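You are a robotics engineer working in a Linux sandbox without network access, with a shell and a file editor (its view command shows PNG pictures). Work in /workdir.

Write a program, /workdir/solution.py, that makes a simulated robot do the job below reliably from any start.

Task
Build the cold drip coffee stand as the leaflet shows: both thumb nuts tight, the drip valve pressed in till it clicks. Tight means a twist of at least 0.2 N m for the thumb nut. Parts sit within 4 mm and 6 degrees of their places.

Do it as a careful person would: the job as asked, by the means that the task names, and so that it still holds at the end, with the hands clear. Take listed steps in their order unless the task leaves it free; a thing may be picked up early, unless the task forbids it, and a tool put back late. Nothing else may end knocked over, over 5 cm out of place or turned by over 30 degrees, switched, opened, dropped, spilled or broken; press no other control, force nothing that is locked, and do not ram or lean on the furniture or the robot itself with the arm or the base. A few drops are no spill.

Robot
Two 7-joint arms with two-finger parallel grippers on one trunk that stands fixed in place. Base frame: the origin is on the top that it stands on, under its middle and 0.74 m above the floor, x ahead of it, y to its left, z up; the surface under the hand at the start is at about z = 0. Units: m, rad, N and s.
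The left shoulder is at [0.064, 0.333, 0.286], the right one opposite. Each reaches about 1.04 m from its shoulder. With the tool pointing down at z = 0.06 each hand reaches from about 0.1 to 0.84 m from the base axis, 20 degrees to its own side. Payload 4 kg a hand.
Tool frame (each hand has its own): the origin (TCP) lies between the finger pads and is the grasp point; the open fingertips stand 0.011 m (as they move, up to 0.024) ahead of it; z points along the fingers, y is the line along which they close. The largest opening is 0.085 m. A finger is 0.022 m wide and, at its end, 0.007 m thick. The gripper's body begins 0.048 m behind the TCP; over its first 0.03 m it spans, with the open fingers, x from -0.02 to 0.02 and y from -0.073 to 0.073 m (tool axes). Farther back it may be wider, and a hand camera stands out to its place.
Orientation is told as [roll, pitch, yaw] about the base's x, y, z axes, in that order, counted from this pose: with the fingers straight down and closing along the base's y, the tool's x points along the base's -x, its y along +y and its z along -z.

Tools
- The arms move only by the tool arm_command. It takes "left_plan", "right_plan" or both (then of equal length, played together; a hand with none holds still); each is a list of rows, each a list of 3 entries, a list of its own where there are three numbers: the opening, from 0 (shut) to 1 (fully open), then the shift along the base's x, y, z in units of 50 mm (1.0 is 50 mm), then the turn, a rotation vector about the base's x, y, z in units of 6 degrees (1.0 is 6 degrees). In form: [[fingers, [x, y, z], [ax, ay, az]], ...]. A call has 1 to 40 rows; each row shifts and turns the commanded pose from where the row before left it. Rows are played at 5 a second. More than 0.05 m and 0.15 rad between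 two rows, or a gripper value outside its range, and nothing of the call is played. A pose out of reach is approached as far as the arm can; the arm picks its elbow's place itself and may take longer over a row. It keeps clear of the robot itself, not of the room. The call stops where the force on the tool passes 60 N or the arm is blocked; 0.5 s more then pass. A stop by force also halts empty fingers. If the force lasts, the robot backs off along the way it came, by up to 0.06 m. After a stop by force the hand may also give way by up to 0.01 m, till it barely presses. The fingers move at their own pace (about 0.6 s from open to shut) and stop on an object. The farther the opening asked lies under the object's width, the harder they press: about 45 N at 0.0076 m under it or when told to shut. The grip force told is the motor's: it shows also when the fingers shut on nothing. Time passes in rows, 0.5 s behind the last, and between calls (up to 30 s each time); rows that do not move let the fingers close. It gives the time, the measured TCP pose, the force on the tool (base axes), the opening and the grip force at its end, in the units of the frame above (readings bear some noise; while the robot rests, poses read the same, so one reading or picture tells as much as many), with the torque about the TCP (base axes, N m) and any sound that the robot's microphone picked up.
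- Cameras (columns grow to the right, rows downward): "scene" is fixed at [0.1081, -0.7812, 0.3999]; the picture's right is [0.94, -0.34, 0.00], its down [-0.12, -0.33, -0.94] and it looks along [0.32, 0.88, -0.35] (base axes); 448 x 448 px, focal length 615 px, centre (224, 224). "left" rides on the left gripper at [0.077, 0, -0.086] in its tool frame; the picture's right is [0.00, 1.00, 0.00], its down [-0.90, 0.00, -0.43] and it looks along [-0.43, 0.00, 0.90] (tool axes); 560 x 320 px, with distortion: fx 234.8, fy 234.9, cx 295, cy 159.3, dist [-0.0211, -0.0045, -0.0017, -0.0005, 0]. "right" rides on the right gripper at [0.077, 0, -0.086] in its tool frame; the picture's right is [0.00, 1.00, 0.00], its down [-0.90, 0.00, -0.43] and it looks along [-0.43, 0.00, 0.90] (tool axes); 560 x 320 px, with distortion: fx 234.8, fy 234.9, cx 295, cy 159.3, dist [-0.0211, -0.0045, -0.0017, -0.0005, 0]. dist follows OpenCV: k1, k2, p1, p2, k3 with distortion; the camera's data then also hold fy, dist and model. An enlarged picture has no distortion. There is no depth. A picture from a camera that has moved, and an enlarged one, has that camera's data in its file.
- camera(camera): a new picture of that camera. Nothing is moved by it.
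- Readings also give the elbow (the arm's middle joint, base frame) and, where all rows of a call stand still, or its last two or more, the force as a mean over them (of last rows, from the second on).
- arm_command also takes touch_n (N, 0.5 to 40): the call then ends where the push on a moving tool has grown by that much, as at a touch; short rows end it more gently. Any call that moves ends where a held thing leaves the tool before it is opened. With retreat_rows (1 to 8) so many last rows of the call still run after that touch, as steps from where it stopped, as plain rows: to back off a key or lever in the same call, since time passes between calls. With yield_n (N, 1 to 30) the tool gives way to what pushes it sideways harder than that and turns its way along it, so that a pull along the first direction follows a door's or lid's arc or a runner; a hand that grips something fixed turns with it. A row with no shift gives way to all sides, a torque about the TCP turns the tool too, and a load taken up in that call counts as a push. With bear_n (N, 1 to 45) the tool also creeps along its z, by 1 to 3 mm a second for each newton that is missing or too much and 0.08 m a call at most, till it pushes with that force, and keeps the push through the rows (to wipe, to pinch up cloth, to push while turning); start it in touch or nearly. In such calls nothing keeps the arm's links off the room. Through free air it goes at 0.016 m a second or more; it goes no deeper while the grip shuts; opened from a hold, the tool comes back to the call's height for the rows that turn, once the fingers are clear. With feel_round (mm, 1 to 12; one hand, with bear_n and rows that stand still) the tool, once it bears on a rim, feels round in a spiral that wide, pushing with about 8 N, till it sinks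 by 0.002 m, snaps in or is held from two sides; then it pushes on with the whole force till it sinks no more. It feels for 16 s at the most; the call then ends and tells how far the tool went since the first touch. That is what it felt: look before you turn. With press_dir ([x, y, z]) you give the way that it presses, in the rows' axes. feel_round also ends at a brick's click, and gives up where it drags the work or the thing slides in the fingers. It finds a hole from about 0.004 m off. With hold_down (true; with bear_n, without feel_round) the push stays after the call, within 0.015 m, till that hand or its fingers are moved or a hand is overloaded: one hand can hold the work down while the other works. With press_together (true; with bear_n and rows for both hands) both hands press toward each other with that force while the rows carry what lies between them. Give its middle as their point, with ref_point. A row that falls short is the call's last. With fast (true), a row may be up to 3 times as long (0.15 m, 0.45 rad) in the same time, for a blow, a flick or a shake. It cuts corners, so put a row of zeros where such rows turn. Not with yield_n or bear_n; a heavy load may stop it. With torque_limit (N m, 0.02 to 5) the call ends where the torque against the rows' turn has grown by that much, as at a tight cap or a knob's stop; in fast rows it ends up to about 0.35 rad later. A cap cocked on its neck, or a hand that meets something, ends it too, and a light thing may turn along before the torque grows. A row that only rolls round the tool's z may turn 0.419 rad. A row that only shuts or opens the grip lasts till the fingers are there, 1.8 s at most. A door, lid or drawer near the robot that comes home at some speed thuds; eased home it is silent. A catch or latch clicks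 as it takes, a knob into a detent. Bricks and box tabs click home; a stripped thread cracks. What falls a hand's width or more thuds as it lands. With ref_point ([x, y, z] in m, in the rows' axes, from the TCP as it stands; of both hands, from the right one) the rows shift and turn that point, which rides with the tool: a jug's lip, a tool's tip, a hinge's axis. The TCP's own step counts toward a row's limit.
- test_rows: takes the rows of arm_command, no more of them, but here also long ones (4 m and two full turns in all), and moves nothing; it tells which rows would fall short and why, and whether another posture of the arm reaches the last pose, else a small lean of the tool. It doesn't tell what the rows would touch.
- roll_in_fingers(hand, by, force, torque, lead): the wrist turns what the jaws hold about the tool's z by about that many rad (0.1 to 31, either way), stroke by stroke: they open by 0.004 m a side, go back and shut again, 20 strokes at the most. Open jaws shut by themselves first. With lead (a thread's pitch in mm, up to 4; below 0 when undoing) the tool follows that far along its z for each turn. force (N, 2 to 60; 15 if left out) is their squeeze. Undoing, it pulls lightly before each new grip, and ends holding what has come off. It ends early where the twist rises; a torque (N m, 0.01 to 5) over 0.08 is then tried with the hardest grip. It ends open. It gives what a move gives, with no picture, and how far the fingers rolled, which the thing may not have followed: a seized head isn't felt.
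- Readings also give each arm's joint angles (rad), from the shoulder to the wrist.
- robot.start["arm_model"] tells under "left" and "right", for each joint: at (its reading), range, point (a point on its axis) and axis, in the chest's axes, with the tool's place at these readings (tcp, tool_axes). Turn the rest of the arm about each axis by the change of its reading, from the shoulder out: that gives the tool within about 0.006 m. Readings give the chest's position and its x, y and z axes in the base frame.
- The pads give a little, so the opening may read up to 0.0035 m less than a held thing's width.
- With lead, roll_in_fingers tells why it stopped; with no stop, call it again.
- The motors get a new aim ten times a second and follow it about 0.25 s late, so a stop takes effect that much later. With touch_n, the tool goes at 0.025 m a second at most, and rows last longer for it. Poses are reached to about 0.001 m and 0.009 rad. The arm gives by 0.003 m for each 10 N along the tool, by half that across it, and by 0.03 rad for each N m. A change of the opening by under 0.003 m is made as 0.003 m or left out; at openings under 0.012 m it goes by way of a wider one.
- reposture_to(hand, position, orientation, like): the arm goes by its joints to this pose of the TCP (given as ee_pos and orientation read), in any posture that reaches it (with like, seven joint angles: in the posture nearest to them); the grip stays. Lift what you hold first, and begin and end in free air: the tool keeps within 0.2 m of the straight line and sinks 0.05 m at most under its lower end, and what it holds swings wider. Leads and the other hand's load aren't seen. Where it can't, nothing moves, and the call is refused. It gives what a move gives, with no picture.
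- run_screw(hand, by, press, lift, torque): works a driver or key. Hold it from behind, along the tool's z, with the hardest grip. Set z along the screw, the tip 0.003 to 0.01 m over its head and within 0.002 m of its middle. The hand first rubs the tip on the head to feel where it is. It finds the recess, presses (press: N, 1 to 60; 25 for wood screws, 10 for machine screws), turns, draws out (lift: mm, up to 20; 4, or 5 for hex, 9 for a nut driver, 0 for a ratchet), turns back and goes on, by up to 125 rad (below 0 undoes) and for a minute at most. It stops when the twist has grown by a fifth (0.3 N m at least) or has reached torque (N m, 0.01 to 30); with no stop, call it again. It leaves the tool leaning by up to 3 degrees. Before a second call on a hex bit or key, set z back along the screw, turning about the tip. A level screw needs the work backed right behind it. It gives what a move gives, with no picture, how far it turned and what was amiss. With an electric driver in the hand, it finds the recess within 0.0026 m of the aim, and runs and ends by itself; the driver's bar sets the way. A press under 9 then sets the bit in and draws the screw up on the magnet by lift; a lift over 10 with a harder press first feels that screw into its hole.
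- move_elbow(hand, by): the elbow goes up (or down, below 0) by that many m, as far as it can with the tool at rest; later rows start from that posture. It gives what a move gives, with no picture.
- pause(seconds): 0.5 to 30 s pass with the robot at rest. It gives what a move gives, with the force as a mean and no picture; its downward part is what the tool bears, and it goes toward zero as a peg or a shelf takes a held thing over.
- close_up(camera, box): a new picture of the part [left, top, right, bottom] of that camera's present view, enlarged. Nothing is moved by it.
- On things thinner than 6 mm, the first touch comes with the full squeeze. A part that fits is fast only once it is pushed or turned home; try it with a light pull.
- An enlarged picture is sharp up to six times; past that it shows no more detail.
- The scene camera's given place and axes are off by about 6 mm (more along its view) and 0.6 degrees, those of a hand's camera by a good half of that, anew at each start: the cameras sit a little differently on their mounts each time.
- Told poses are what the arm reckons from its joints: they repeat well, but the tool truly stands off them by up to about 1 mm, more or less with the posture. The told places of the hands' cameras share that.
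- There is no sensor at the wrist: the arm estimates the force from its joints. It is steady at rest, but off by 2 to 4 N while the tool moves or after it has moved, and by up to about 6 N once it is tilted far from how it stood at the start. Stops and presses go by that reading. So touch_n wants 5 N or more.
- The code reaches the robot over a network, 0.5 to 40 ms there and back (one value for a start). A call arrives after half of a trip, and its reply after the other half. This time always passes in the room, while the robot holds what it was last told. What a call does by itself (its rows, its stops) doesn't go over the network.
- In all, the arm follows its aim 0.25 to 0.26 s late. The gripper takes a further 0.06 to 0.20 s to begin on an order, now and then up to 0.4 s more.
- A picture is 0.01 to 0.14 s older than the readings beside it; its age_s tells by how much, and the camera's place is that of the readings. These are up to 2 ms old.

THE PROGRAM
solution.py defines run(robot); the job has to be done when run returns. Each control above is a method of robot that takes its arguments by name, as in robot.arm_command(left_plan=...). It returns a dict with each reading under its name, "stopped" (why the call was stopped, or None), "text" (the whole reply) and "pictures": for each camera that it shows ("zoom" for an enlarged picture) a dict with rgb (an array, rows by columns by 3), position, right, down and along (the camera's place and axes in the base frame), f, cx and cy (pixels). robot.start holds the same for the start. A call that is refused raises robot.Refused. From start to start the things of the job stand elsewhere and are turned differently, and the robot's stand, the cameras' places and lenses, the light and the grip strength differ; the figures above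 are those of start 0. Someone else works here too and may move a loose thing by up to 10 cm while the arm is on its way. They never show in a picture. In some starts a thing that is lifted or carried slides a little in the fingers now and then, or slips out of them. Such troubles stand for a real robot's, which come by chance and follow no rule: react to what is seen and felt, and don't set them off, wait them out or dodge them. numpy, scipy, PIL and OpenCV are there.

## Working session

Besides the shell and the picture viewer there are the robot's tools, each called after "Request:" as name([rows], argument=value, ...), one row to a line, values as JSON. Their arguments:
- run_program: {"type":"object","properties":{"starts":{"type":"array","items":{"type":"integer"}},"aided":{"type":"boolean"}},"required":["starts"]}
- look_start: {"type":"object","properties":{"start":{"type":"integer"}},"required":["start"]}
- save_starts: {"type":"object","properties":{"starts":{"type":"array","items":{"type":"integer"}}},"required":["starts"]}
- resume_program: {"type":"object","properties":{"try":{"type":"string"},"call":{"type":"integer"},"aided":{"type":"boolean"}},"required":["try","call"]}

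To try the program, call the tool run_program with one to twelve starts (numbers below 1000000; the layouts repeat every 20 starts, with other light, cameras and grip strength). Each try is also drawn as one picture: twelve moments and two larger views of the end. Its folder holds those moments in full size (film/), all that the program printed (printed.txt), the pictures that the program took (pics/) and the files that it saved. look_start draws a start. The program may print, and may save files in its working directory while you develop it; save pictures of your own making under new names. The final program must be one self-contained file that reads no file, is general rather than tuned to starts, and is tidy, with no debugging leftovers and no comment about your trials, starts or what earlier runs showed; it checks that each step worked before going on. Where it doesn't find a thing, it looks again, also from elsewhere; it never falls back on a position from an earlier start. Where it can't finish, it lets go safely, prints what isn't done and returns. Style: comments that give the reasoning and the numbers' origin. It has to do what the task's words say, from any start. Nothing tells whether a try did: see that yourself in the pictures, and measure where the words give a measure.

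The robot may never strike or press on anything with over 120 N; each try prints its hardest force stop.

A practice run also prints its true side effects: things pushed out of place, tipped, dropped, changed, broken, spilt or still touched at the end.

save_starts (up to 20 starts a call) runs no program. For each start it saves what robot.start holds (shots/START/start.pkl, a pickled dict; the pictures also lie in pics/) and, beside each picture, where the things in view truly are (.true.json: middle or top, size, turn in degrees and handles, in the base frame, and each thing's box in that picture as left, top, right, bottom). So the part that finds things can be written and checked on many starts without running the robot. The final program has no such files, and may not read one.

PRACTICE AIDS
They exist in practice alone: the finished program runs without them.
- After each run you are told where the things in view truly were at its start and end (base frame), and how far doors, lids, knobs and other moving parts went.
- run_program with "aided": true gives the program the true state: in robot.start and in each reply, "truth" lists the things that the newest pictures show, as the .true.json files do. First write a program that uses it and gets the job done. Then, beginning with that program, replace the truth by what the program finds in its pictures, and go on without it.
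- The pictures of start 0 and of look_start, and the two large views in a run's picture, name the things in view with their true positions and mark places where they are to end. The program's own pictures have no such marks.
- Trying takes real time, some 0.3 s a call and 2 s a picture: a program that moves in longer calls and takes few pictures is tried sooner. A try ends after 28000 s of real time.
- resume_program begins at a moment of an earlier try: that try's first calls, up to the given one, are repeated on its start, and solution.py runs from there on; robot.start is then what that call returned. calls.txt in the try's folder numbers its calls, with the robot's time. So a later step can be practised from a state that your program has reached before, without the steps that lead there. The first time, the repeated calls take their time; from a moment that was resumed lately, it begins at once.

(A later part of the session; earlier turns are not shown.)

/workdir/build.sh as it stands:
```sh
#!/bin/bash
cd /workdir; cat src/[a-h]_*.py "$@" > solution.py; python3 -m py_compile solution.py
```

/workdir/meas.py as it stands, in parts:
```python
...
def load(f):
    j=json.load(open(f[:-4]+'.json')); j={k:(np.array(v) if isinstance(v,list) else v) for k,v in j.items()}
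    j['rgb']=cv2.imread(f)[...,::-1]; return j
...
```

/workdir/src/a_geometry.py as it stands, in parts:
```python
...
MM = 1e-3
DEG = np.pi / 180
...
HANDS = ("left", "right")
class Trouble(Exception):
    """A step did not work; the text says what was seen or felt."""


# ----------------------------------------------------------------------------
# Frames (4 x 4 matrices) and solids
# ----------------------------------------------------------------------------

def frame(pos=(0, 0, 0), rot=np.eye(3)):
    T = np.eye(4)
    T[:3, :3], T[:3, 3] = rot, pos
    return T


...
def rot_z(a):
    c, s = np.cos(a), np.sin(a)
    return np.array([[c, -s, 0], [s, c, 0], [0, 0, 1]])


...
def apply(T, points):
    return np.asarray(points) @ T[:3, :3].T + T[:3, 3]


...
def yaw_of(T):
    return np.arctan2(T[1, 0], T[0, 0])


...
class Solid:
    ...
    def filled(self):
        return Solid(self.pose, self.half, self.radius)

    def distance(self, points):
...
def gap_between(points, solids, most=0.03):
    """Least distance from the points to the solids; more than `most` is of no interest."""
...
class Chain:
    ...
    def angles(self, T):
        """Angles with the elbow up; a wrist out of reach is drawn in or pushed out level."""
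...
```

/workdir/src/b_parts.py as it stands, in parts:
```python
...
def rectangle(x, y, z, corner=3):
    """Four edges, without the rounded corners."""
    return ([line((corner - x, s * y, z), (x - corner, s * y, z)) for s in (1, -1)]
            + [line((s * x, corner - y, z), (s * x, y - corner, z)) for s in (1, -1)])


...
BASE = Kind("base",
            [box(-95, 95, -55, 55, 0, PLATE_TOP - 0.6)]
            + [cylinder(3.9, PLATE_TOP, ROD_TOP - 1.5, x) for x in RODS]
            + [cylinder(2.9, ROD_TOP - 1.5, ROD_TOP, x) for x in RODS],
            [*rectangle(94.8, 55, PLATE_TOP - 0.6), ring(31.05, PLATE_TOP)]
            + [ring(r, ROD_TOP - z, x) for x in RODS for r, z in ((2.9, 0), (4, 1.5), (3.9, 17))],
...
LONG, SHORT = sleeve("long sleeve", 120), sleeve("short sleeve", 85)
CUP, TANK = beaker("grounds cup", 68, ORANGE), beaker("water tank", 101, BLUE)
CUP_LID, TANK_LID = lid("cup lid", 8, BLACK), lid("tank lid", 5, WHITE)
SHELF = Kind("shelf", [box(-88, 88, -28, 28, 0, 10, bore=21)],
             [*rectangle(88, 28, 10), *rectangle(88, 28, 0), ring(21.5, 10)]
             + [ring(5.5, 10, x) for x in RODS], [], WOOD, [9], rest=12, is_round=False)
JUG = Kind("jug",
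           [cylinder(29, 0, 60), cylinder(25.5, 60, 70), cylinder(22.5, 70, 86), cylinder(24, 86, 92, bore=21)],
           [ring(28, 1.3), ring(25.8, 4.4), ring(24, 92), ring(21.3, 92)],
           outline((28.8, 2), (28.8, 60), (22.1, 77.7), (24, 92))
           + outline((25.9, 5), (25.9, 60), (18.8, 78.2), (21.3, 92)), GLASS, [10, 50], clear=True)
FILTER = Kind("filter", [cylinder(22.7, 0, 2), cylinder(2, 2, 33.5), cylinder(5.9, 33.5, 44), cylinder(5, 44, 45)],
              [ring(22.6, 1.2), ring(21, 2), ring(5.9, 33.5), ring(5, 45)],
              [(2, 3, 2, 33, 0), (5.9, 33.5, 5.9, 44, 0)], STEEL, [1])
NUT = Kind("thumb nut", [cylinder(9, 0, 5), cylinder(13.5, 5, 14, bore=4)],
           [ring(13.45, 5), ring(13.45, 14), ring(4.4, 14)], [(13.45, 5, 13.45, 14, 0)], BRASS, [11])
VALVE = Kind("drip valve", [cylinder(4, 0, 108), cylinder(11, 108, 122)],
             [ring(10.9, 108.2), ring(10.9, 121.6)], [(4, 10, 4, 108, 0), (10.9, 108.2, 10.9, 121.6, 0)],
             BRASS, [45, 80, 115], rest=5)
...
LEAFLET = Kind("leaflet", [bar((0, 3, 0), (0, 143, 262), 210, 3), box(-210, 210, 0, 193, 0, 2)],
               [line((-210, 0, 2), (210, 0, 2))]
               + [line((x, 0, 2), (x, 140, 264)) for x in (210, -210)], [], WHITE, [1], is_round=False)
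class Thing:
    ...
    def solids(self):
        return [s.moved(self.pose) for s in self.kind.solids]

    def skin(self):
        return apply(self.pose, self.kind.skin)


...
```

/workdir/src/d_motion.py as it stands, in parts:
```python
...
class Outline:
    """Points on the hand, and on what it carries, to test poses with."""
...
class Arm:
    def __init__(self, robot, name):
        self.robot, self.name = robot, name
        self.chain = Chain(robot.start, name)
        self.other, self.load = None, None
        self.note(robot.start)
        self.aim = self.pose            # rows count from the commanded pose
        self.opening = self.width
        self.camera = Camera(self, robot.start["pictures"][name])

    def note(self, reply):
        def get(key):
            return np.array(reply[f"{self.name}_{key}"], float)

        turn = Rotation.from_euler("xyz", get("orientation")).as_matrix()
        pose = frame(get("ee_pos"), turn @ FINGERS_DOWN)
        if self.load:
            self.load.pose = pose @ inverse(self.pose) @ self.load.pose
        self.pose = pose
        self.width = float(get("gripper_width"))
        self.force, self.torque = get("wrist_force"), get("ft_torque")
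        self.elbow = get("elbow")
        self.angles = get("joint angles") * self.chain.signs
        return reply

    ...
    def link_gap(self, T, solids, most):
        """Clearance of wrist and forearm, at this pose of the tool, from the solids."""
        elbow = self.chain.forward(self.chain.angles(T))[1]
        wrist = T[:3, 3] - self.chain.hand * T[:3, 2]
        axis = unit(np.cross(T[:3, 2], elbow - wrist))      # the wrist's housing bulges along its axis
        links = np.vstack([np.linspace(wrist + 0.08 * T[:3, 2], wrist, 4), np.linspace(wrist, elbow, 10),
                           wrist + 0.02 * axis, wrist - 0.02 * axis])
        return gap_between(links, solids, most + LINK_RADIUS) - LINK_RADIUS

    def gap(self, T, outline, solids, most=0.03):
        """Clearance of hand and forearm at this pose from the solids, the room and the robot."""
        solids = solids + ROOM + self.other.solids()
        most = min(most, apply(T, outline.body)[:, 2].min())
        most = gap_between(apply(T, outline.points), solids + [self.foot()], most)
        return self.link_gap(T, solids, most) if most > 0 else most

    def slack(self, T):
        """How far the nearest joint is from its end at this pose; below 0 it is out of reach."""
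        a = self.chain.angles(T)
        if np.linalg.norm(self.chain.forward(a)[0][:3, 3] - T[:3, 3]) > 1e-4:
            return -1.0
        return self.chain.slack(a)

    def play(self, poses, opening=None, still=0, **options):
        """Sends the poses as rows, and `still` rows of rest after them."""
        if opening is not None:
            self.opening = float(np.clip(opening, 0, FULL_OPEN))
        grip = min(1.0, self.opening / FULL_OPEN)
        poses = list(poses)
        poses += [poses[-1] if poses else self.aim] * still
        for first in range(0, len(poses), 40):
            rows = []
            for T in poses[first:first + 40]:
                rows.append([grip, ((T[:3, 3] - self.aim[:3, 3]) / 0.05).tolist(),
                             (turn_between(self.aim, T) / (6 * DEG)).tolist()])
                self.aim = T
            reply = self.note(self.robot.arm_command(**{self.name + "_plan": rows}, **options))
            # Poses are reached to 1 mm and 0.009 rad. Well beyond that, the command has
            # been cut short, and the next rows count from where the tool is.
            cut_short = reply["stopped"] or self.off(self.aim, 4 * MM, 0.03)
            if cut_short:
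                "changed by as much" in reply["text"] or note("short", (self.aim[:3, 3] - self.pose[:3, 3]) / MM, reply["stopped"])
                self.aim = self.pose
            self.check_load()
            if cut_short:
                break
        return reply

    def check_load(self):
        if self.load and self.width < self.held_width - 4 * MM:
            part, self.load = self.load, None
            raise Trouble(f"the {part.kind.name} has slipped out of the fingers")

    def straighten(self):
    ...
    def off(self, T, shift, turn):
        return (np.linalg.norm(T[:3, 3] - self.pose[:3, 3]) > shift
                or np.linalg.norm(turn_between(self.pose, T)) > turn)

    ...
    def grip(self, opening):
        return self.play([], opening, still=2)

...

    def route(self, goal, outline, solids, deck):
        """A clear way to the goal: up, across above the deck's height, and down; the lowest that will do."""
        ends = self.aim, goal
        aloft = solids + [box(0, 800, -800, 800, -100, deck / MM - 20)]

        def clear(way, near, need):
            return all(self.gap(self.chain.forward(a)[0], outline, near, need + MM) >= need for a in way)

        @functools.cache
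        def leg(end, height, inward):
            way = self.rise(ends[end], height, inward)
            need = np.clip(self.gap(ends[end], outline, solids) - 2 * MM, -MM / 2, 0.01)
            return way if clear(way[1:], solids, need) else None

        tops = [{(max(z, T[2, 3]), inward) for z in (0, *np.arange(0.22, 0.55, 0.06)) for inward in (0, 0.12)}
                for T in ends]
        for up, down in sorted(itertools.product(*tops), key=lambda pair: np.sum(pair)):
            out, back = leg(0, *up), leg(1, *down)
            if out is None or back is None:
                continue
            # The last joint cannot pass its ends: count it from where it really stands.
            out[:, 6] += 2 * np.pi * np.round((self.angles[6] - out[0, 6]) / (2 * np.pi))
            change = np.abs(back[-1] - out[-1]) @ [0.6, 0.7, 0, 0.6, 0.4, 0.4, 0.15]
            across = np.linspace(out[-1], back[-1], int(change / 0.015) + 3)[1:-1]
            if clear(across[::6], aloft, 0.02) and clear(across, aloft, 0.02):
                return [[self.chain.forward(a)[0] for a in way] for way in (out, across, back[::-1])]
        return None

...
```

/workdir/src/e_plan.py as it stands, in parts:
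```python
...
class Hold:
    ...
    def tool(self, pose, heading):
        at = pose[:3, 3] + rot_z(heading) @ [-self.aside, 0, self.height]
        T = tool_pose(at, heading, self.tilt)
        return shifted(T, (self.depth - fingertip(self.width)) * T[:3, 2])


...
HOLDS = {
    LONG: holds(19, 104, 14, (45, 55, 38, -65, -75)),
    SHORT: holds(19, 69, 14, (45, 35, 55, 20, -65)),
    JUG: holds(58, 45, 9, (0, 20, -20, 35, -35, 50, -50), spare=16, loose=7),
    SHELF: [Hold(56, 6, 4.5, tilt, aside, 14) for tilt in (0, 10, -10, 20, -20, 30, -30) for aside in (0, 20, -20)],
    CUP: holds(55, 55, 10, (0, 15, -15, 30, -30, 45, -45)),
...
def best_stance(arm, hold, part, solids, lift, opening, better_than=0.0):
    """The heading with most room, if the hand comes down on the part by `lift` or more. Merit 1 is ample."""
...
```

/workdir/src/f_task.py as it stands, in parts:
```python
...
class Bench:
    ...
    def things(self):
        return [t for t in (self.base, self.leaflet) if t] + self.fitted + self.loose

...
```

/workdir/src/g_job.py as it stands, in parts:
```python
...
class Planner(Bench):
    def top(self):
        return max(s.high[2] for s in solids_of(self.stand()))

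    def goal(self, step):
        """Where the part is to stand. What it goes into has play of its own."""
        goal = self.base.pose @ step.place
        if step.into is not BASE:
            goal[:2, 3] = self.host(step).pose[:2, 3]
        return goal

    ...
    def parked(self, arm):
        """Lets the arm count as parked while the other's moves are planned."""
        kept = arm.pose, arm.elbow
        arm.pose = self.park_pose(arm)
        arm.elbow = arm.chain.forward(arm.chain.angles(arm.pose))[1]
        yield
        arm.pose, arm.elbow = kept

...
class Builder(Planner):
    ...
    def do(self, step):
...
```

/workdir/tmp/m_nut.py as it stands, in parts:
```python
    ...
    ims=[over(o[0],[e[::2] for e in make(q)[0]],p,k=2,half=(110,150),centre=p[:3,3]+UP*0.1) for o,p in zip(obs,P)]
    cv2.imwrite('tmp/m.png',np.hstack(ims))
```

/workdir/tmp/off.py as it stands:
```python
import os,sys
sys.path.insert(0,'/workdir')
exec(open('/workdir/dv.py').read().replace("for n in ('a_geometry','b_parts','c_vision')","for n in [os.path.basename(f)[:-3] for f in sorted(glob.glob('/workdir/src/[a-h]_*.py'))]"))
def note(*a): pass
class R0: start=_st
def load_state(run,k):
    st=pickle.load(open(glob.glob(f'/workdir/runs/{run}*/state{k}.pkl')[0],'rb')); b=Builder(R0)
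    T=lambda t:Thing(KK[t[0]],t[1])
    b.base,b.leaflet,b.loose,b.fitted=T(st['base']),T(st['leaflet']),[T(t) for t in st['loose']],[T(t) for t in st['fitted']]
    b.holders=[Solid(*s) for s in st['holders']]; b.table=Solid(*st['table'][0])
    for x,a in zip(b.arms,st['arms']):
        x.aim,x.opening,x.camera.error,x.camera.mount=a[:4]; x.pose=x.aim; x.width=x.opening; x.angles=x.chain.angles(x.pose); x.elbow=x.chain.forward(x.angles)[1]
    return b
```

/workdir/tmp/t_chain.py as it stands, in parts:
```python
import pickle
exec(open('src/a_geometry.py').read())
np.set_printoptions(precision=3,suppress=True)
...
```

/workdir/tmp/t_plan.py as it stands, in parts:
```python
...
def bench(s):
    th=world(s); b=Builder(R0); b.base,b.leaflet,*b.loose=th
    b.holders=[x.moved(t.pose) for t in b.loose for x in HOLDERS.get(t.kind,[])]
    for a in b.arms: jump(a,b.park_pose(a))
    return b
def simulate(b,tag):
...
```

```bash
cd /workdir && cat > tmp/t1.py <<'E'
__name__='x'
exec(open('/workdir/tmp/t_plan.py').read())
b=bench(25)
for t in b.things(): print(t.kind.name,t.pose[:3,3],yaw_of(t.pose)/DEG)
old=Planner.next_move
def nm(self,step):
    try: return old(self,step)
    except Trouble:
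        part=[t for t in self.loose if t.kind is step.kind][0]; goal=self.goal(step); print(part.pose[:3,3])
        for hold in HOLDS[step.kind]:
            s=''
            for arm in self.arms:
                with self.parked(arm.other):
                    sol=self.solids(part)
                    p=best_stance(arm,hold,part,sol,0.04,hold.opening,0); q=best_stance(arm,hold,Thing(part.kind,goal),sol,self.top()+0.025-goal[2,3],hold.release,0)
                    s+=f' {arm.name} {p and round(p.merit,2)} {q and round(q.merit,2)}'
            print(round(hold.tilt/DEG),hold.aside,s)
        hold=HOLDS[SHELF][0]
        for arm in self.arms:
          for h in (0,np.pi):
            T=hold.tool(part.pose,yaw_of(part.pose)+h); o=Outline(hold.opening); print(arm.name,arm.chain.angles(T),arm.slack(T))
            for t in self.things():
                g=[gap_between(apply(T,p),t.solids()) for p in (o.body,o.fingers)]
                if min(g)<0.02: print('   ',t.kind.name,g)
        raise
Planner.next_move=nm
simulate(b,25)
E
python3 tmp/t1.py; ls shots/5/pics shots/25 2>/dev/null; ls runs/010_start25/pics | head -30
```

```text
base [0.316 0.017 0.   ] 153.52950888973842
leaflet [ 0.475 -0.031  0.   ] -91.95663859406763
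shelf [0.16  0.31  0.012] 81.98492348380303
shelf [0.248 0.298 0.012] 82.13660742585833
long sleeve [0.393 0.315 0.01 ] 0.0
long sleeve [0.395 0.265 0.01 ] 0.0
short sleeve [0.399 0.165 0.01 ] 0.0
short sleeve [0.397 0.215 0.01 ] 0.0
water tank [ 0.188 -0.156  0.   ] 0.0
grounds cup [ 0.215 -0.344  0.   ] 0.0
thumb nut [0.525 0.398 0.   ] 0.0
thumb nut [0.494 0.34  0.   ] 0.0
drip valve [ 0.383 -0.15   0.005] 0.0
cup lid [ 0.048 -0.217  0.   ] 0.0
tank lid [ 0.465 -0.347  0.   ] 0.0
filter [ 0.323 -0.282  0.   ] 0.0
jug [ 0.126 -0.017  0.   ] 0.0
[0.16  0.31  0.012]
0 0.0  left None 1.0 right None 1.0
0 0.02  left None 1.0 right None 1.0
0 -0.02  left None 1.0 right None 1.0
10 0.0  left None 1.0 right None 1.0
10 0.02  left None 1.0 right None 1.0
10 -0.02  left None 1.0 right None 1.0
-10 0.0  left None 1.0 right None 1.0
-10 0.02  left None 1.0 right None 1.0
-10 -0.02  left None 1.0 right None 1.0
20 0.0  left None 1.0 right None 1.0
20 0.02  left None 1.0 right None 1.0
20 -0.02  left None 1.0 right None 1.0
-20 0.0  left None 1.0 right None 1.0
-20 0.02  left None 1.0 right None 1.0
-20 -0.02  left None 1.0 right None 1.0
30 0.0  left None 1.0 right None 1.0
30 0.02  left None 1.0 right None 1.0
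30 -0.02  left None 1.0 right None 1.0
-30 0.0  left None 1.0 right None 1.0
-30 0.02  left None 1.0 right None 1.0
-30 -0.02  left None 1.0 right None 1.0
left [-0.203  0.487  0.     2.672  3.142  0.017 -1.634] -1.0
    shelf [0.03, np.float64(0.007000000000000003)]
left [-0.203  0.487  0.     2.672  3.142  0.017  1.508] -1.0
    shelf [0.03, np.float64(0.007000000000000003)]
right [1.416 1.067 0.    0.985 0.    1.09  3.127] -0.07277385658063551
    shelf [0.03, np.float64(0.007000000000000003)]
right [ 1.416  1.067  0.     0.985  0.     1.09  -0.014] 0.6345460068271909
    shelf [0.03, np.float64(0.007000000000000003)]
25 7  long :l45 long :l45 jug:l-50(1.00,0.58) shelf:r0 groun:l15 filte:l0 cup l:l15 short:l45 short:l45 !!shelf: no hand finds room to fit the shelf thumb:l0 thumb:l0 water:l0 tank :r0 drip :r20
shots/5/pics:
000_left.json
000_left.png
000_left.true.json
000_right.json
000_right.png
000_right.true.json
000_scene.json
000_scene.png
000_scene.true.json
000_left.json
000_left.png
000_right.json
000_right.png
000_scene.json
000_scene.png
008_left.json
008_left.png
009_zoom.json
009_zoom.png
012_left.json
012_left.png
013_zoom.json
013_zoom.png
015_zoom.json
015_zoom.png
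020_zoom.json
020_zoom.png
022_zoom.json
022_zoom.png
025_zoom.json
025_zoom.png
029_right.json
029_right.png
030_zoom.json
030_zoom.png
032_right.json
032_right.png
033_zoom.json
033_zoom.png
```

```bash
cd /workdir && cat > tmp/t1.py <<'E'
__name__='x'
exec(open('/workdir/tmp/t_plan.py').read())
def drawworld(b,k=0.42):
    im=np.full((int(800*k),int(1400*k),3),255,np.uint8)
    px=lambda p:(int((0.72-p[1])*1000*k),int((0.76-p[0])*1000*k))
    cols={BASE:(30,60,120),SHELF:(30,60,120),LONG:(0,0,0),SHORT:(90,90,90),TANK:(255,100,0),CUP:(0,120,255),NUT:(0,180,200),VALVE:(0,140,160),CUP_LID:(40,40,40),TANK_LID:(200,200,200),FILTER:(200,100,200),JUG:(150,220,150),LEAFLET:(220,220,255)}
    for s in b.holders:
        cv2.fillConvexPoly(im,cv2.convexHull(np.array([px(p) for p in s.skin()])),(190,230,245))
    for t in b.things():
        cv2.fillConvexPoly(im,cv2.convexHull(np.array([px(p) for p in t.skin()])),cols[t.kind])
    for a in b.arms: cv2.circle(im,px(a.chain.shoulder),int(50*k),(128,128,128),1)
    cv2.circle(im,px([0,0]),int(50*k),(128,128,128),1); cv2.rectangle(im,(0,0),(im.shape[1]-1,im.shape[0]-1),(0,0,0))
    return im
if __name__=='x':
  ims=[]
  for s in range(20,40):
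    b=bench(s); im=drawworld(b,0.25); cv2.putText(im,str(s-20),(3,14),0,0.5,(0,0,0)); ims.append(im)
    sm=[t for t in b.loose if t.kind not in (LONG,SHORT,SHELF)]
    g=[(min(x.filled().distance(t.skin()).min() for x in b.solids(t) if np.linalg.norm(x.pose[:2,3]-t.pose[:2,3])>0.003),t.kind.name) for t in sm]
    print(s-20,b.base.pose[:2,3],[(round(d*1e3),n[:6]) for d,n in sorted(g)[:3]])
  cv2.imwrite('tmp/m.png',np.vstack([np.hstack(ims[i:i+4]) for i in range(0,20,4)]))
E
python3 tmp/t1.py
```

```text
0 [0.175 0.12 ] [(36, 'thumb '), (39, 'ground'), (46, 'filter')]
1 [0.29 0.04] [(30, 'filter'), (33, 'cup li'), (33, 'tank l')]
2 [ 0.321 -0.059] [(33, 'water '), (35, 'filter'), (46, 'cup li')]
3 [ 0.198 -0.013] [(36, 'jug'), (45, 'thumb '), (45, 'ground')]
4 [0.302 0.05 ] [(21, 'water '), (22, 'jug'), (52, 'drip v')]
5 [0.316 0.017] [(39, 'thumb '), (39, 'thumb '), (56, 'jug')]
6 [0.189 0.083] [(27, 'filter'), (44, 'thumb '), (61, 'ground')]
7 [0.305 0.194] [(24, 'water '), (41, 'thumb '), (41, 'ground')]
8 [0.394 0.034] [(34, 'filter'), (43, 'water '), (51, 'jug')]
9 [0.421 0.062] [(21, 'thumb '), (38, 'ground'), (40, 'jug')]
10 [0.261 0.069] [(27, 'thumb '), (35, 'filter'), (35, 'water ')]
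11 [0.203 0.153] [(39, 'water '), (42, 'thumb '), (47, 'tank l')]
12 [0.287 0.086] [(23, 'jug'), (41, 'filter'), (42, 'tank l')]
13 [0.331 0.079] [(23, 'jug'), (28, 'thumb '), (33, 'filter')]
14 [0.145 0.044] [(35, 'thumb '), (38, 'jug'), (38, 'filter')]
15 [0.347 0.   ] [(44, 'thumb '), (48, 'jug'), (49, 'ground')]
16 [ 0.33  -0.045] [(36, 'thumb '), (38, 'tank l'), (47, 'thumb ')]
17 [0.166 0.006] [(27, 'ground'), (41, 'cup li'), (41, 'jug')]
18 [0.356 0.036] [(29, 'thumb '), (33, 'thumb '), (36, 'tank l')]
19 [0.387 0.137] [(27, 'tank l'), (30, 'thumb '), (59, 'cup li')]
```

View /workdir/tmp/m.png

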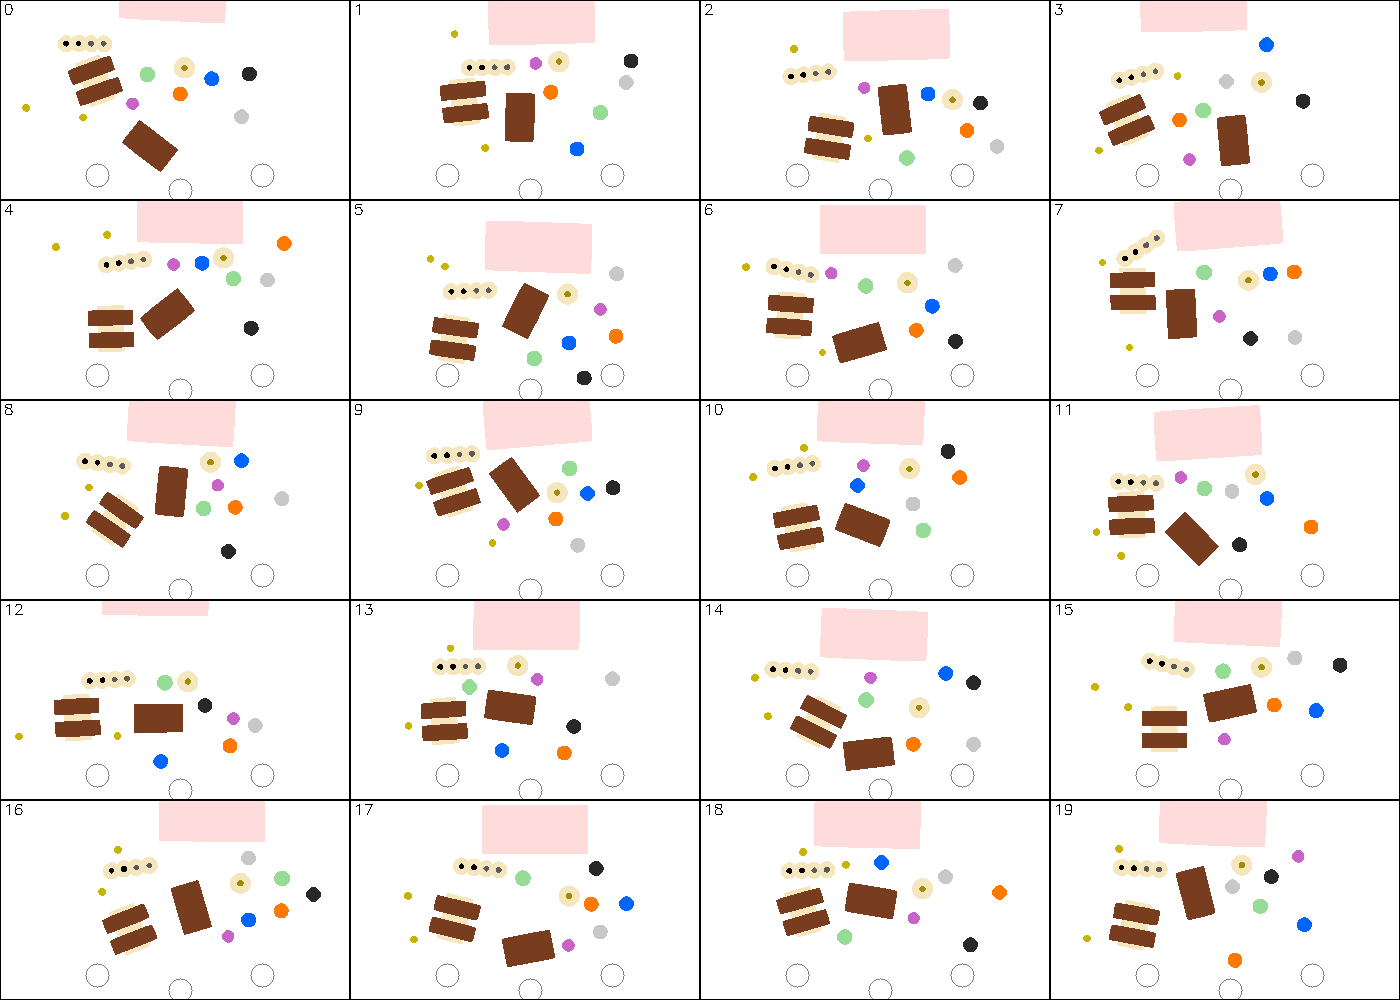

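```bash
cd /workdir && cat > tmp/probe.py <<'E'

import pickle
np.set_printoptions(precision=3, suppress=True, linewidth=200)
def note(*a): pass
def run(robot):
    st=pickle.load(open('/workdir/runs/027_start0/state10.pkl','rb'))
    robot.start=dict(robot.start); robot.start['pictures']={h:a[4] for h,a in zip(HANDS,st['arms'])}
    b=Builder(robot); arm=b.arms[0]
    def tr():
        r=robot.close_up(camera='left',box=[95,0,495,226])
        return [(t['name'][:5],t['yaw'],t['foot_top_z'][0]) for t in r['truth'] if t['name']=='stand base' or t['name']=='thumb nut' and t['centre'][2]>0.2]
    def tq():
        r=arm.note(robot.pause(seconds=1.0)); return arm.torque[2]
    print('open',arm.angles[6],[tq() for _ in range(3)],tr())
    arm.grip(0.0); print('shut',arm.width,[tq() for _ in range(3)],tr())
    s=-1
    for k in range(1,26):
        r=arm.play([frame(arm.aim[:3,3],rot_z(s*(1 if k<9 else 2)*DEG)@arm.aim[:3,:3])],still=2)
        t0=arm.torque[2]
        print(k,round(yaw_of(arm.pose)/DEG,1),t0,tq(),r.get('heard'),r['stopped'],tr() if k%2==0 else '')
        if r.get('heard'): break
    arm.grip(0.04); print('open',[tq() for _ in range(3)],tr())
E
./build.sh tmp/probe.py
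```

```text
(no output)
```

Request:
resume_program(try="027_start0", call=356, aided=true)

```text
start 0: the program ran to its end; ended at 972 s after 76 calls; force stops 0; side effects: none; picture: runs/028_start0/film.png
truly, at the start (base frame, m): stand base middle [0.176, 0.121, 0.132], turned -128.0 degrees; long sleeve middle [0.587, 0.453, 0.07], turned -90.0 degrees; short sleeve middle [0.586, 0.353, 0.053], turned -90.0 degrees; stand shelf middle [0.395, 0.323, 0.017], turned -70.0 degrees; long sleeve middle [0.586, 0.403, 0.07], turned -90.0 degrees; short sleeve middle [0.586, 0.303, 0.053], turned -90.0 degrees; stand shelf middle [0.48, 0.353, 0.017], turned -70.0 degrees; coffee jug middle [0.462, 0.129, 0.046], turned 176.0 degrees; grounds cup middle [0.384, -0.002, 0.034], turned 121.0 degrees; water tank middle [0.445, -0.126, 0.051], turned 133.0 degrees; steel filter middle [0.345, 0.188, 0.023], turned 168.0 degrees; cup lid middle [0.465, -0.277, 0.008], turned 30.0 degrees; tank lid middle [0.294, -0.246, 0.008], turned -179.0 degrees; thumb nut middle [0.291, 0.389, 0.007], turned 1.0 degrees; thumb nut middle [0.33, 0.615, 0.007], turned 122.0 degrees; drip valve middle [0.488, -0.019, 0.066], turned -90.0 degrees
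truly, at the end (base frame, m): stand base middle [0.176, 0.121, 0.132], turned -128.0 degrees; long sleeve middle [0.133, 0.066, 0.082], turned 170.0 degrees; short sleeve middle [0.219, 0.176, 0.194], turned 19.0 degrees; stand shelf middle [0.176, 0.121, 0.147], turned -128.0 degrees; long sleeve middle [0.219, 0.176, 0.082], turned -30.0 degrees; short sleeve middle [0.133, 0.066, 0.195], turned -171.0 degrees; stand shelf middle [0.176, 0.121, 0.242], turned -128.0 degrees; coffee jug middle [0.176, 0.122, 0.062], turned -54.0 degrees; grounds cup middle [0.176, 0.122, 0.17], turned 122.0 degrees; water tank middle [0.445, -0.126, 0.051], turned 133.0 degrees; steel filter middle [0.176, 0.122, 0.178], turned 137.0 degrees; cup lid middle [0.177, 0.122, 0.204], turned -10.0 degrees; tank lid middle [0.294, -0.246, 0.008], turned -179.0 degrees; thumb nut middle [0.291, 0.389, 0.007], turned 1.0 degrees; thumb nut middle [0.219, 0.176, 0.254], turned 88.0 degrees; drip valve middle [0.488, -0.019, 0.066], turned -90.0 degrees
open 0.033 [np.float64(0.07), np.float64(0.06), np.float64(0.05)] [('stand', -128.0, 0.0), ('thumb', 97.0, 0.247)]
shut 0.026 [np.float64(0.22), np.float64(0.19), np.float64(0.11)] [('stand', -128.0, 0.0), ('thumb', 97.0, 0.247)]
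1 -39.0 0.25 0.32 None None 
2 -39.9 0.24 0.18 None None [('stand', -128.0, 0.0), ('thumb', 96.0, 0.247)]
3 -40.9 0.39 0.49 None None 
4 -42.0 0.4 0.18 None None [('stand', -128.0, 0.0), ('thumb', 95.0, 0.247)]
5 -42.8 0.3 0.4 None None 
6 -43.9 0.42 0.23 None None [('stand', -128.0, 0.0), ('thumb', 94.0, 0.247)]
7 -44.7 0.31 0.39 None None 
8 -45.9 0.48 0.16 None None [('stand', -128.0, 0.0), ('thumb', 92.0, 0.247)]
9 -47.7 0.21 0.03 None None 
10 -49.7 0.68 0.34 None None [('stand', -128.0, 0.0), ('thumb', 90.0, 0.247)]
11 -51.7 0.37 0.39 None None 
12 -53.9 0.41 0.07 None None [('stand', -128.0, 0.0), ('thumb', 89.0, 0.247)]
13 -55.9 0.28 0.39 None None 
14 -57.9 0.29 0.19 None None [('stand', -128.0, 0.0), ('thumb', 88.0, 0.247)]
15 -60.0 0.11 0.14 None None 
16 -61.8 0.22 0.09 None None [('stand', -128.0, 0.0), ('thumb', 88.0, 0.247)]
17 -64.1 0.23 -0.14 None None 
18 -66.2 0.14 -0.12 None None [('stand', -128.0, 0.0), ('thumb', 88.0, 0.247)]
19 -68.0 0.1 0.18 None None 
20 -70.3 0.01 -0.22 None None [('stand', -128.0, 0.0), ('thumb', 88.0, 0.247)]
21 -72.5 0.13 0.12 None None 
22 -74.2 -0.05 0.13 None None [('stand', -128.0, 0.0), ('thumb', 88.0, 0.247)]
23 -76.1 0.19 0.11 None None 
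24 -77.8 0.33 0.31 None None [('stand', -128.0, 0.0), ('thumb', 88.0, 0.247)]
25 -79.7 0.49 0.4 None None 
open [np.float64(0.04), np.float64(0.03), np.float64(0.04)] [('stand', -128.0, 0.0), ('thumb', 88.0, 0.247)]
```

```bash
cd /workdir && python3 - <<'E'
s=open('tmp/probe.py').read()
s=s[:s.index("    print('open',arm.angles")]+'''    print(tr())
    for t in (0.3,0.4,0.5,0.65,0.8,1.0,1.3,1.8):
        c=r['clock'] if t>0.3 else robot.start['clock']
        r=arm.note(robot.roll_in_fingers(hand='left',by=3,force=15,torque=t,lead=0.3))
        print(t,r['stopped'],r.get('heard'),r['fingers rolled'],r['strokes'],round(r['clock']-c,1),arm.pose[:3,3]*1e3,tr())
        if r.get('heard'): break
'''
open('tmp/probe.py','w').write(s)
E
./build.sh tmp/probe.py
```

```text
(no output)
```

Request:
resume_program(try="027_start0", call=356, aided=true)

```text
start 0: the program ran to its end; ended at 1029 s after 17 calls; force stops 0; side effects: none; picture: runs/029_start0/film.png
truly, at the start (base frame, m): stand base middle [0.176, 0.121, 0.132], turned -128.0 degrees; long sleeve middle [0.587, 0.453, 0.07], turned -90.0 degrees; short sleeve middle [0.586, 0.353, 0.053], turned -90.0 degrees; stand shelf middle [0.395, 0.323, 0.017], turned -70.0 degrees; long sleeve middle [0.586, 0.403, 0.07], turned -90.0 degrees; short sleeve middle [0.586, 0.303, 0.053], turned -90.0 degrees; stand shelf middle [0.48, 0.353, 0.017], turned -70.0 degrees; coffee jug middle [0.462, 0.129, 0.046], turned 176.0 degrees; grounds cup middle [0.384, -0.002, 0.034], turned 121.0 degrees; water tank middle [0.445, -0.126, 0.051], turned 133.0 degrees; steel filter middle [0.345, 0.188, 0.023], turned 168.0 degrees; cup lid middle [0.465, -0.277, 0.008], turned 30.0 degrees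; tank lid middle [0.294, -0.246, 0.008], turned -179.0 degrees; thumb nut middle [0.291, 0.389, 0.007], turned 1.0 degrees; thumb nut middle [0.33, 0.615, 0.007], turned 122.0 degrees; drip valve middle [0.488, -0.019, 0.066], turned -90.0 degrees
truly, at the end (base frame, m): stand base middle [0.177, 0.12, 0.132], turned -130.0 degrees; long sleeve middle [0.132, 0.066, 0.082], turned 168.0 degrees; short sleeve middle [0.221, 0.173, 0.194], turned 17.0 degrees; stand shelf middle [0.177, 0.12, 0.147], turned -129.0 degrees; long sleeve middle [0.222, 0.173, 0.082], turned -32.0 degrees; short sleeve middle [0.132, 0.066, 0.194], turned -173.0 degrees; stand shelf middle [0.177, 0.12, 0.242], turned -130.0 degrees; coffee jug middle [0.177, 0.12, 0.062], turned -56.0 degrees; grounds cup middle [0.177, 0.12, 0.17], turned 120.0 degrees; water tank middle [0.445, -0.126, 0.051], turned 133.0 degrees; steel filter middle [0.178, 0.122, 0.178], turned 135.0 degrees; cup lid middle [0.178, 0.121, 0.204], turned -11.0 degrees; tank lid middle [0.294, -0.246, 0.008], turned -179.0 degrees; thumb nut middle [0.291, 0.389, 0.007], turned 1.0 degrees; thumb nut middle [0.222, 0.173, 0.254], turned 3.0 degrees; drip valve middle [0.488, -0.019, 0.066], turned -90.0 degrees
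[('stand', -128.0, 0.0), ('thumb', 97.0, 0.247)]
0.3 the twist at the wrist rose to the torque asked for None 0.017 2 11.9 [219.  176.4 274.2] [('stand', -128.0, 0.0), ('thumb', 93.0, 0.247)]
0.4 the twist at the wrist rose to the torque asked for None 0.017 2 11.7 [219.  176.3 274.1] [('stand', -128.0, 0.0), ('thumb', 90.0, 0.247)]
0.5 the twist at the wrist rose to the torque asked for None 0.017 2 11.5 [219.  176.4 274. ] [('stand', -128.0, 0.0), ('thumb', 89.0, 0.247)]
0.65 None None 3.002 3 18.9 [218.5 175.9 272.5] [('stand', -128.0, 0.0), ('thumb', 87.0, 0.247)]
0.8 None None 3.002 3 19.5 [218.2 174.2 272.1] [('stand', -128.0, 0.0), ('thumb', 85.0, 0.247)]
1.0 None None 3.002 3 26.0 [220.4 174.9 271.9] [('stand', -129.0, 0.0), ('thumb', 84.0, 0.247)]
1.3 None None 3.002 2 17.1 [220.3 175.  271.1] [('stand', -129.0, 0.0), ('thumb', 83.0, 0.247)]
1.8 None None 3.002 3 24.4 [220.4 172.2 271.4] [('stand', -130.0, 0.0), ('thumb', 3.0, 0.247)]
```

```bash
cd /workdir && cp -r src bak/src_0930 && python3 - <<'E'
p='src/d_motion.py'; s=open(p).read()
s=s.replace("self.note(","self.read(").replace("def note(self, reply):","def read(self, reply):")
s=s.replace('''        self.other, self.load = None, None
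        self.read(robot.start)''','''        self.other, self.sounds = None, []
        self.load, self.hold = None, None       # the part in the fingers, and how it is held
        self.read(robot.start)''')
s=s.replace('''        self.force, self.torque = get("wrist_force"), get("ft_torque")
''','''        self.force, self.torque = get("wrist_force"), get("ft_torque")
        if reply.get("heard"):
            self.sounds.append(str(reply["heard"]))
''')
s=s.replace('''        """Clearance of wrist and forearm, at this pose of the tool, from the solids."""''','''        """Clearance of the arm's links, at this pose of the tool, from the solids."""''')
s=s.replace('''                           wrist + 0.02 * axis, wrist - 0.02 * axis])''','''                           np.linspace(elbow, self.chain.shoulder, 12)[:-3],
                           wrist + 0.02 * axis, wrist - 0.02 * axis])''')
s=s.replace('''        """Clearance of hand and forearm at this pose''','''        """Clearance of hand and arm at this pose''')
s=s.replace('''            # Poses are reached to 1 mm and 0.009 rad. Well beyond that, the command has
            # been cut short, and the next rows count from where the tool is.
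            cut_short = reply["stopped"] or self.off(self.aim, 4 * MM, 0.03)
''','''            # Poses are reached to 1 mm and 0.009 rad. After a stop, or well short of a pose
            # out of reach, the next rows count from where the tool is.
            cut_short = reply["stopped"] or ("out of reach" in reply["text"] and self.off(self.aim, 4 * MM, 0.03))
''')
s=s.replace('''        if self.load and self.width < self.held_width - 4 * MM:
            part, self.load = self.load, None
            raise Trouble(f"the {part.kind.name} has slipped out of the fingers")
''','''        """The opening reads up to 3.5 mm under a held thing's width; less than that is a slip."""
        if self.load and self.width < self.hold.width - 4.5 * MM:
            part, self.load = self.load, None
            raise Slip(f"the {part.kind.name} has slipped from the fingers")
''')
s=s.replace('''    def route(self, goal, outline, solids, deck):
        """A clear way to the goal: up, across above the deck's height, and down; the lowest that will do."""
        ends = self.aim, goal
''','''    def route(self, start, goal, outline, solids, deck):
        """A clear way to the goal: up, across above the deck's height, and down; the lowest that will do."""
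        ends = start, goal
''')
s=s.replace('''            # The last joint cannot pass its ends: count it from where it really stands.
            out[:, 6] += 2 * np.pi * np.round((self.angles[6] - out[0, 6]) / (2 * np.pi))
''','''            if start is self.aim:
                # The last joint cannot pass its ends: count it from where it really stands.
                out[:, 6] += 2 * np.pi * np.round((self.angles[6] - out[0, 6]) / (2 * np.pi))
''')
open(p,'w').write(s)
p='src/a_geometry.py'; s=open(p).read()
s=s.replace('''    """A step did not work; the text says what was seen or felt."""
''','''    """A step did not work; the text says what was seen or felt."""


class Slip(Trouble):
    """The fingers have lost their hold on a part."""
''')
open(p,'w').write(s)
E
grep -n "range" -m2 -A0 <<< "$(python3 -c "
import pickle;s=pickle.load(open('/workdir/shots/0/start.pkl','rb'));print('range',s['arm_model']['left']['range'])")"; grep -h "changed by as much\|left the tool" -r runs/0[12]*/printed.txt runs/02*/notes.txt | sort | uniq -c | sort -rn | head -5 | cut -c1-250
```

```text
1:range [[-3.05433, 3.05433], [-2.19911, 2.19911], [-3.05433, 3.05433], [0.03491, 2.53073], [-3.05433, 3.05433], [-2.04204, 2.04204], [-3.05433, 3.05433]]
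      1 stopped in row 4 (left hand): the held thing left the tool; the commanded pose is now the measu
      1 <run_path>.Trouble: stopped in row 4 (left hand): the held thing left the tool; the commanded pose is now the measured one
      1 211.2 [0.4393, -0.2149, 0.1215] 0.0123 2.3 [-2.0, 0.7, -0.5] stopped in row 1 (left hand): the held thing left the tool; the commanded pose is now the measured one [([0.449, -0.213, 0.046], 0)]
      1   short stopped in row 1 (left hand): the force on the tool changed by as much as was asked; the commanded pose now lies on the row's line, as far along as the tool got [  -0.41   -0.35 -250.01] stopped in row 1 (left hand): the force on the 
      1   short [-0.72 -0.55  0.55] stopped in row 7 (left hand): the held thing left the tool; the commanded pose is now the measured one
```

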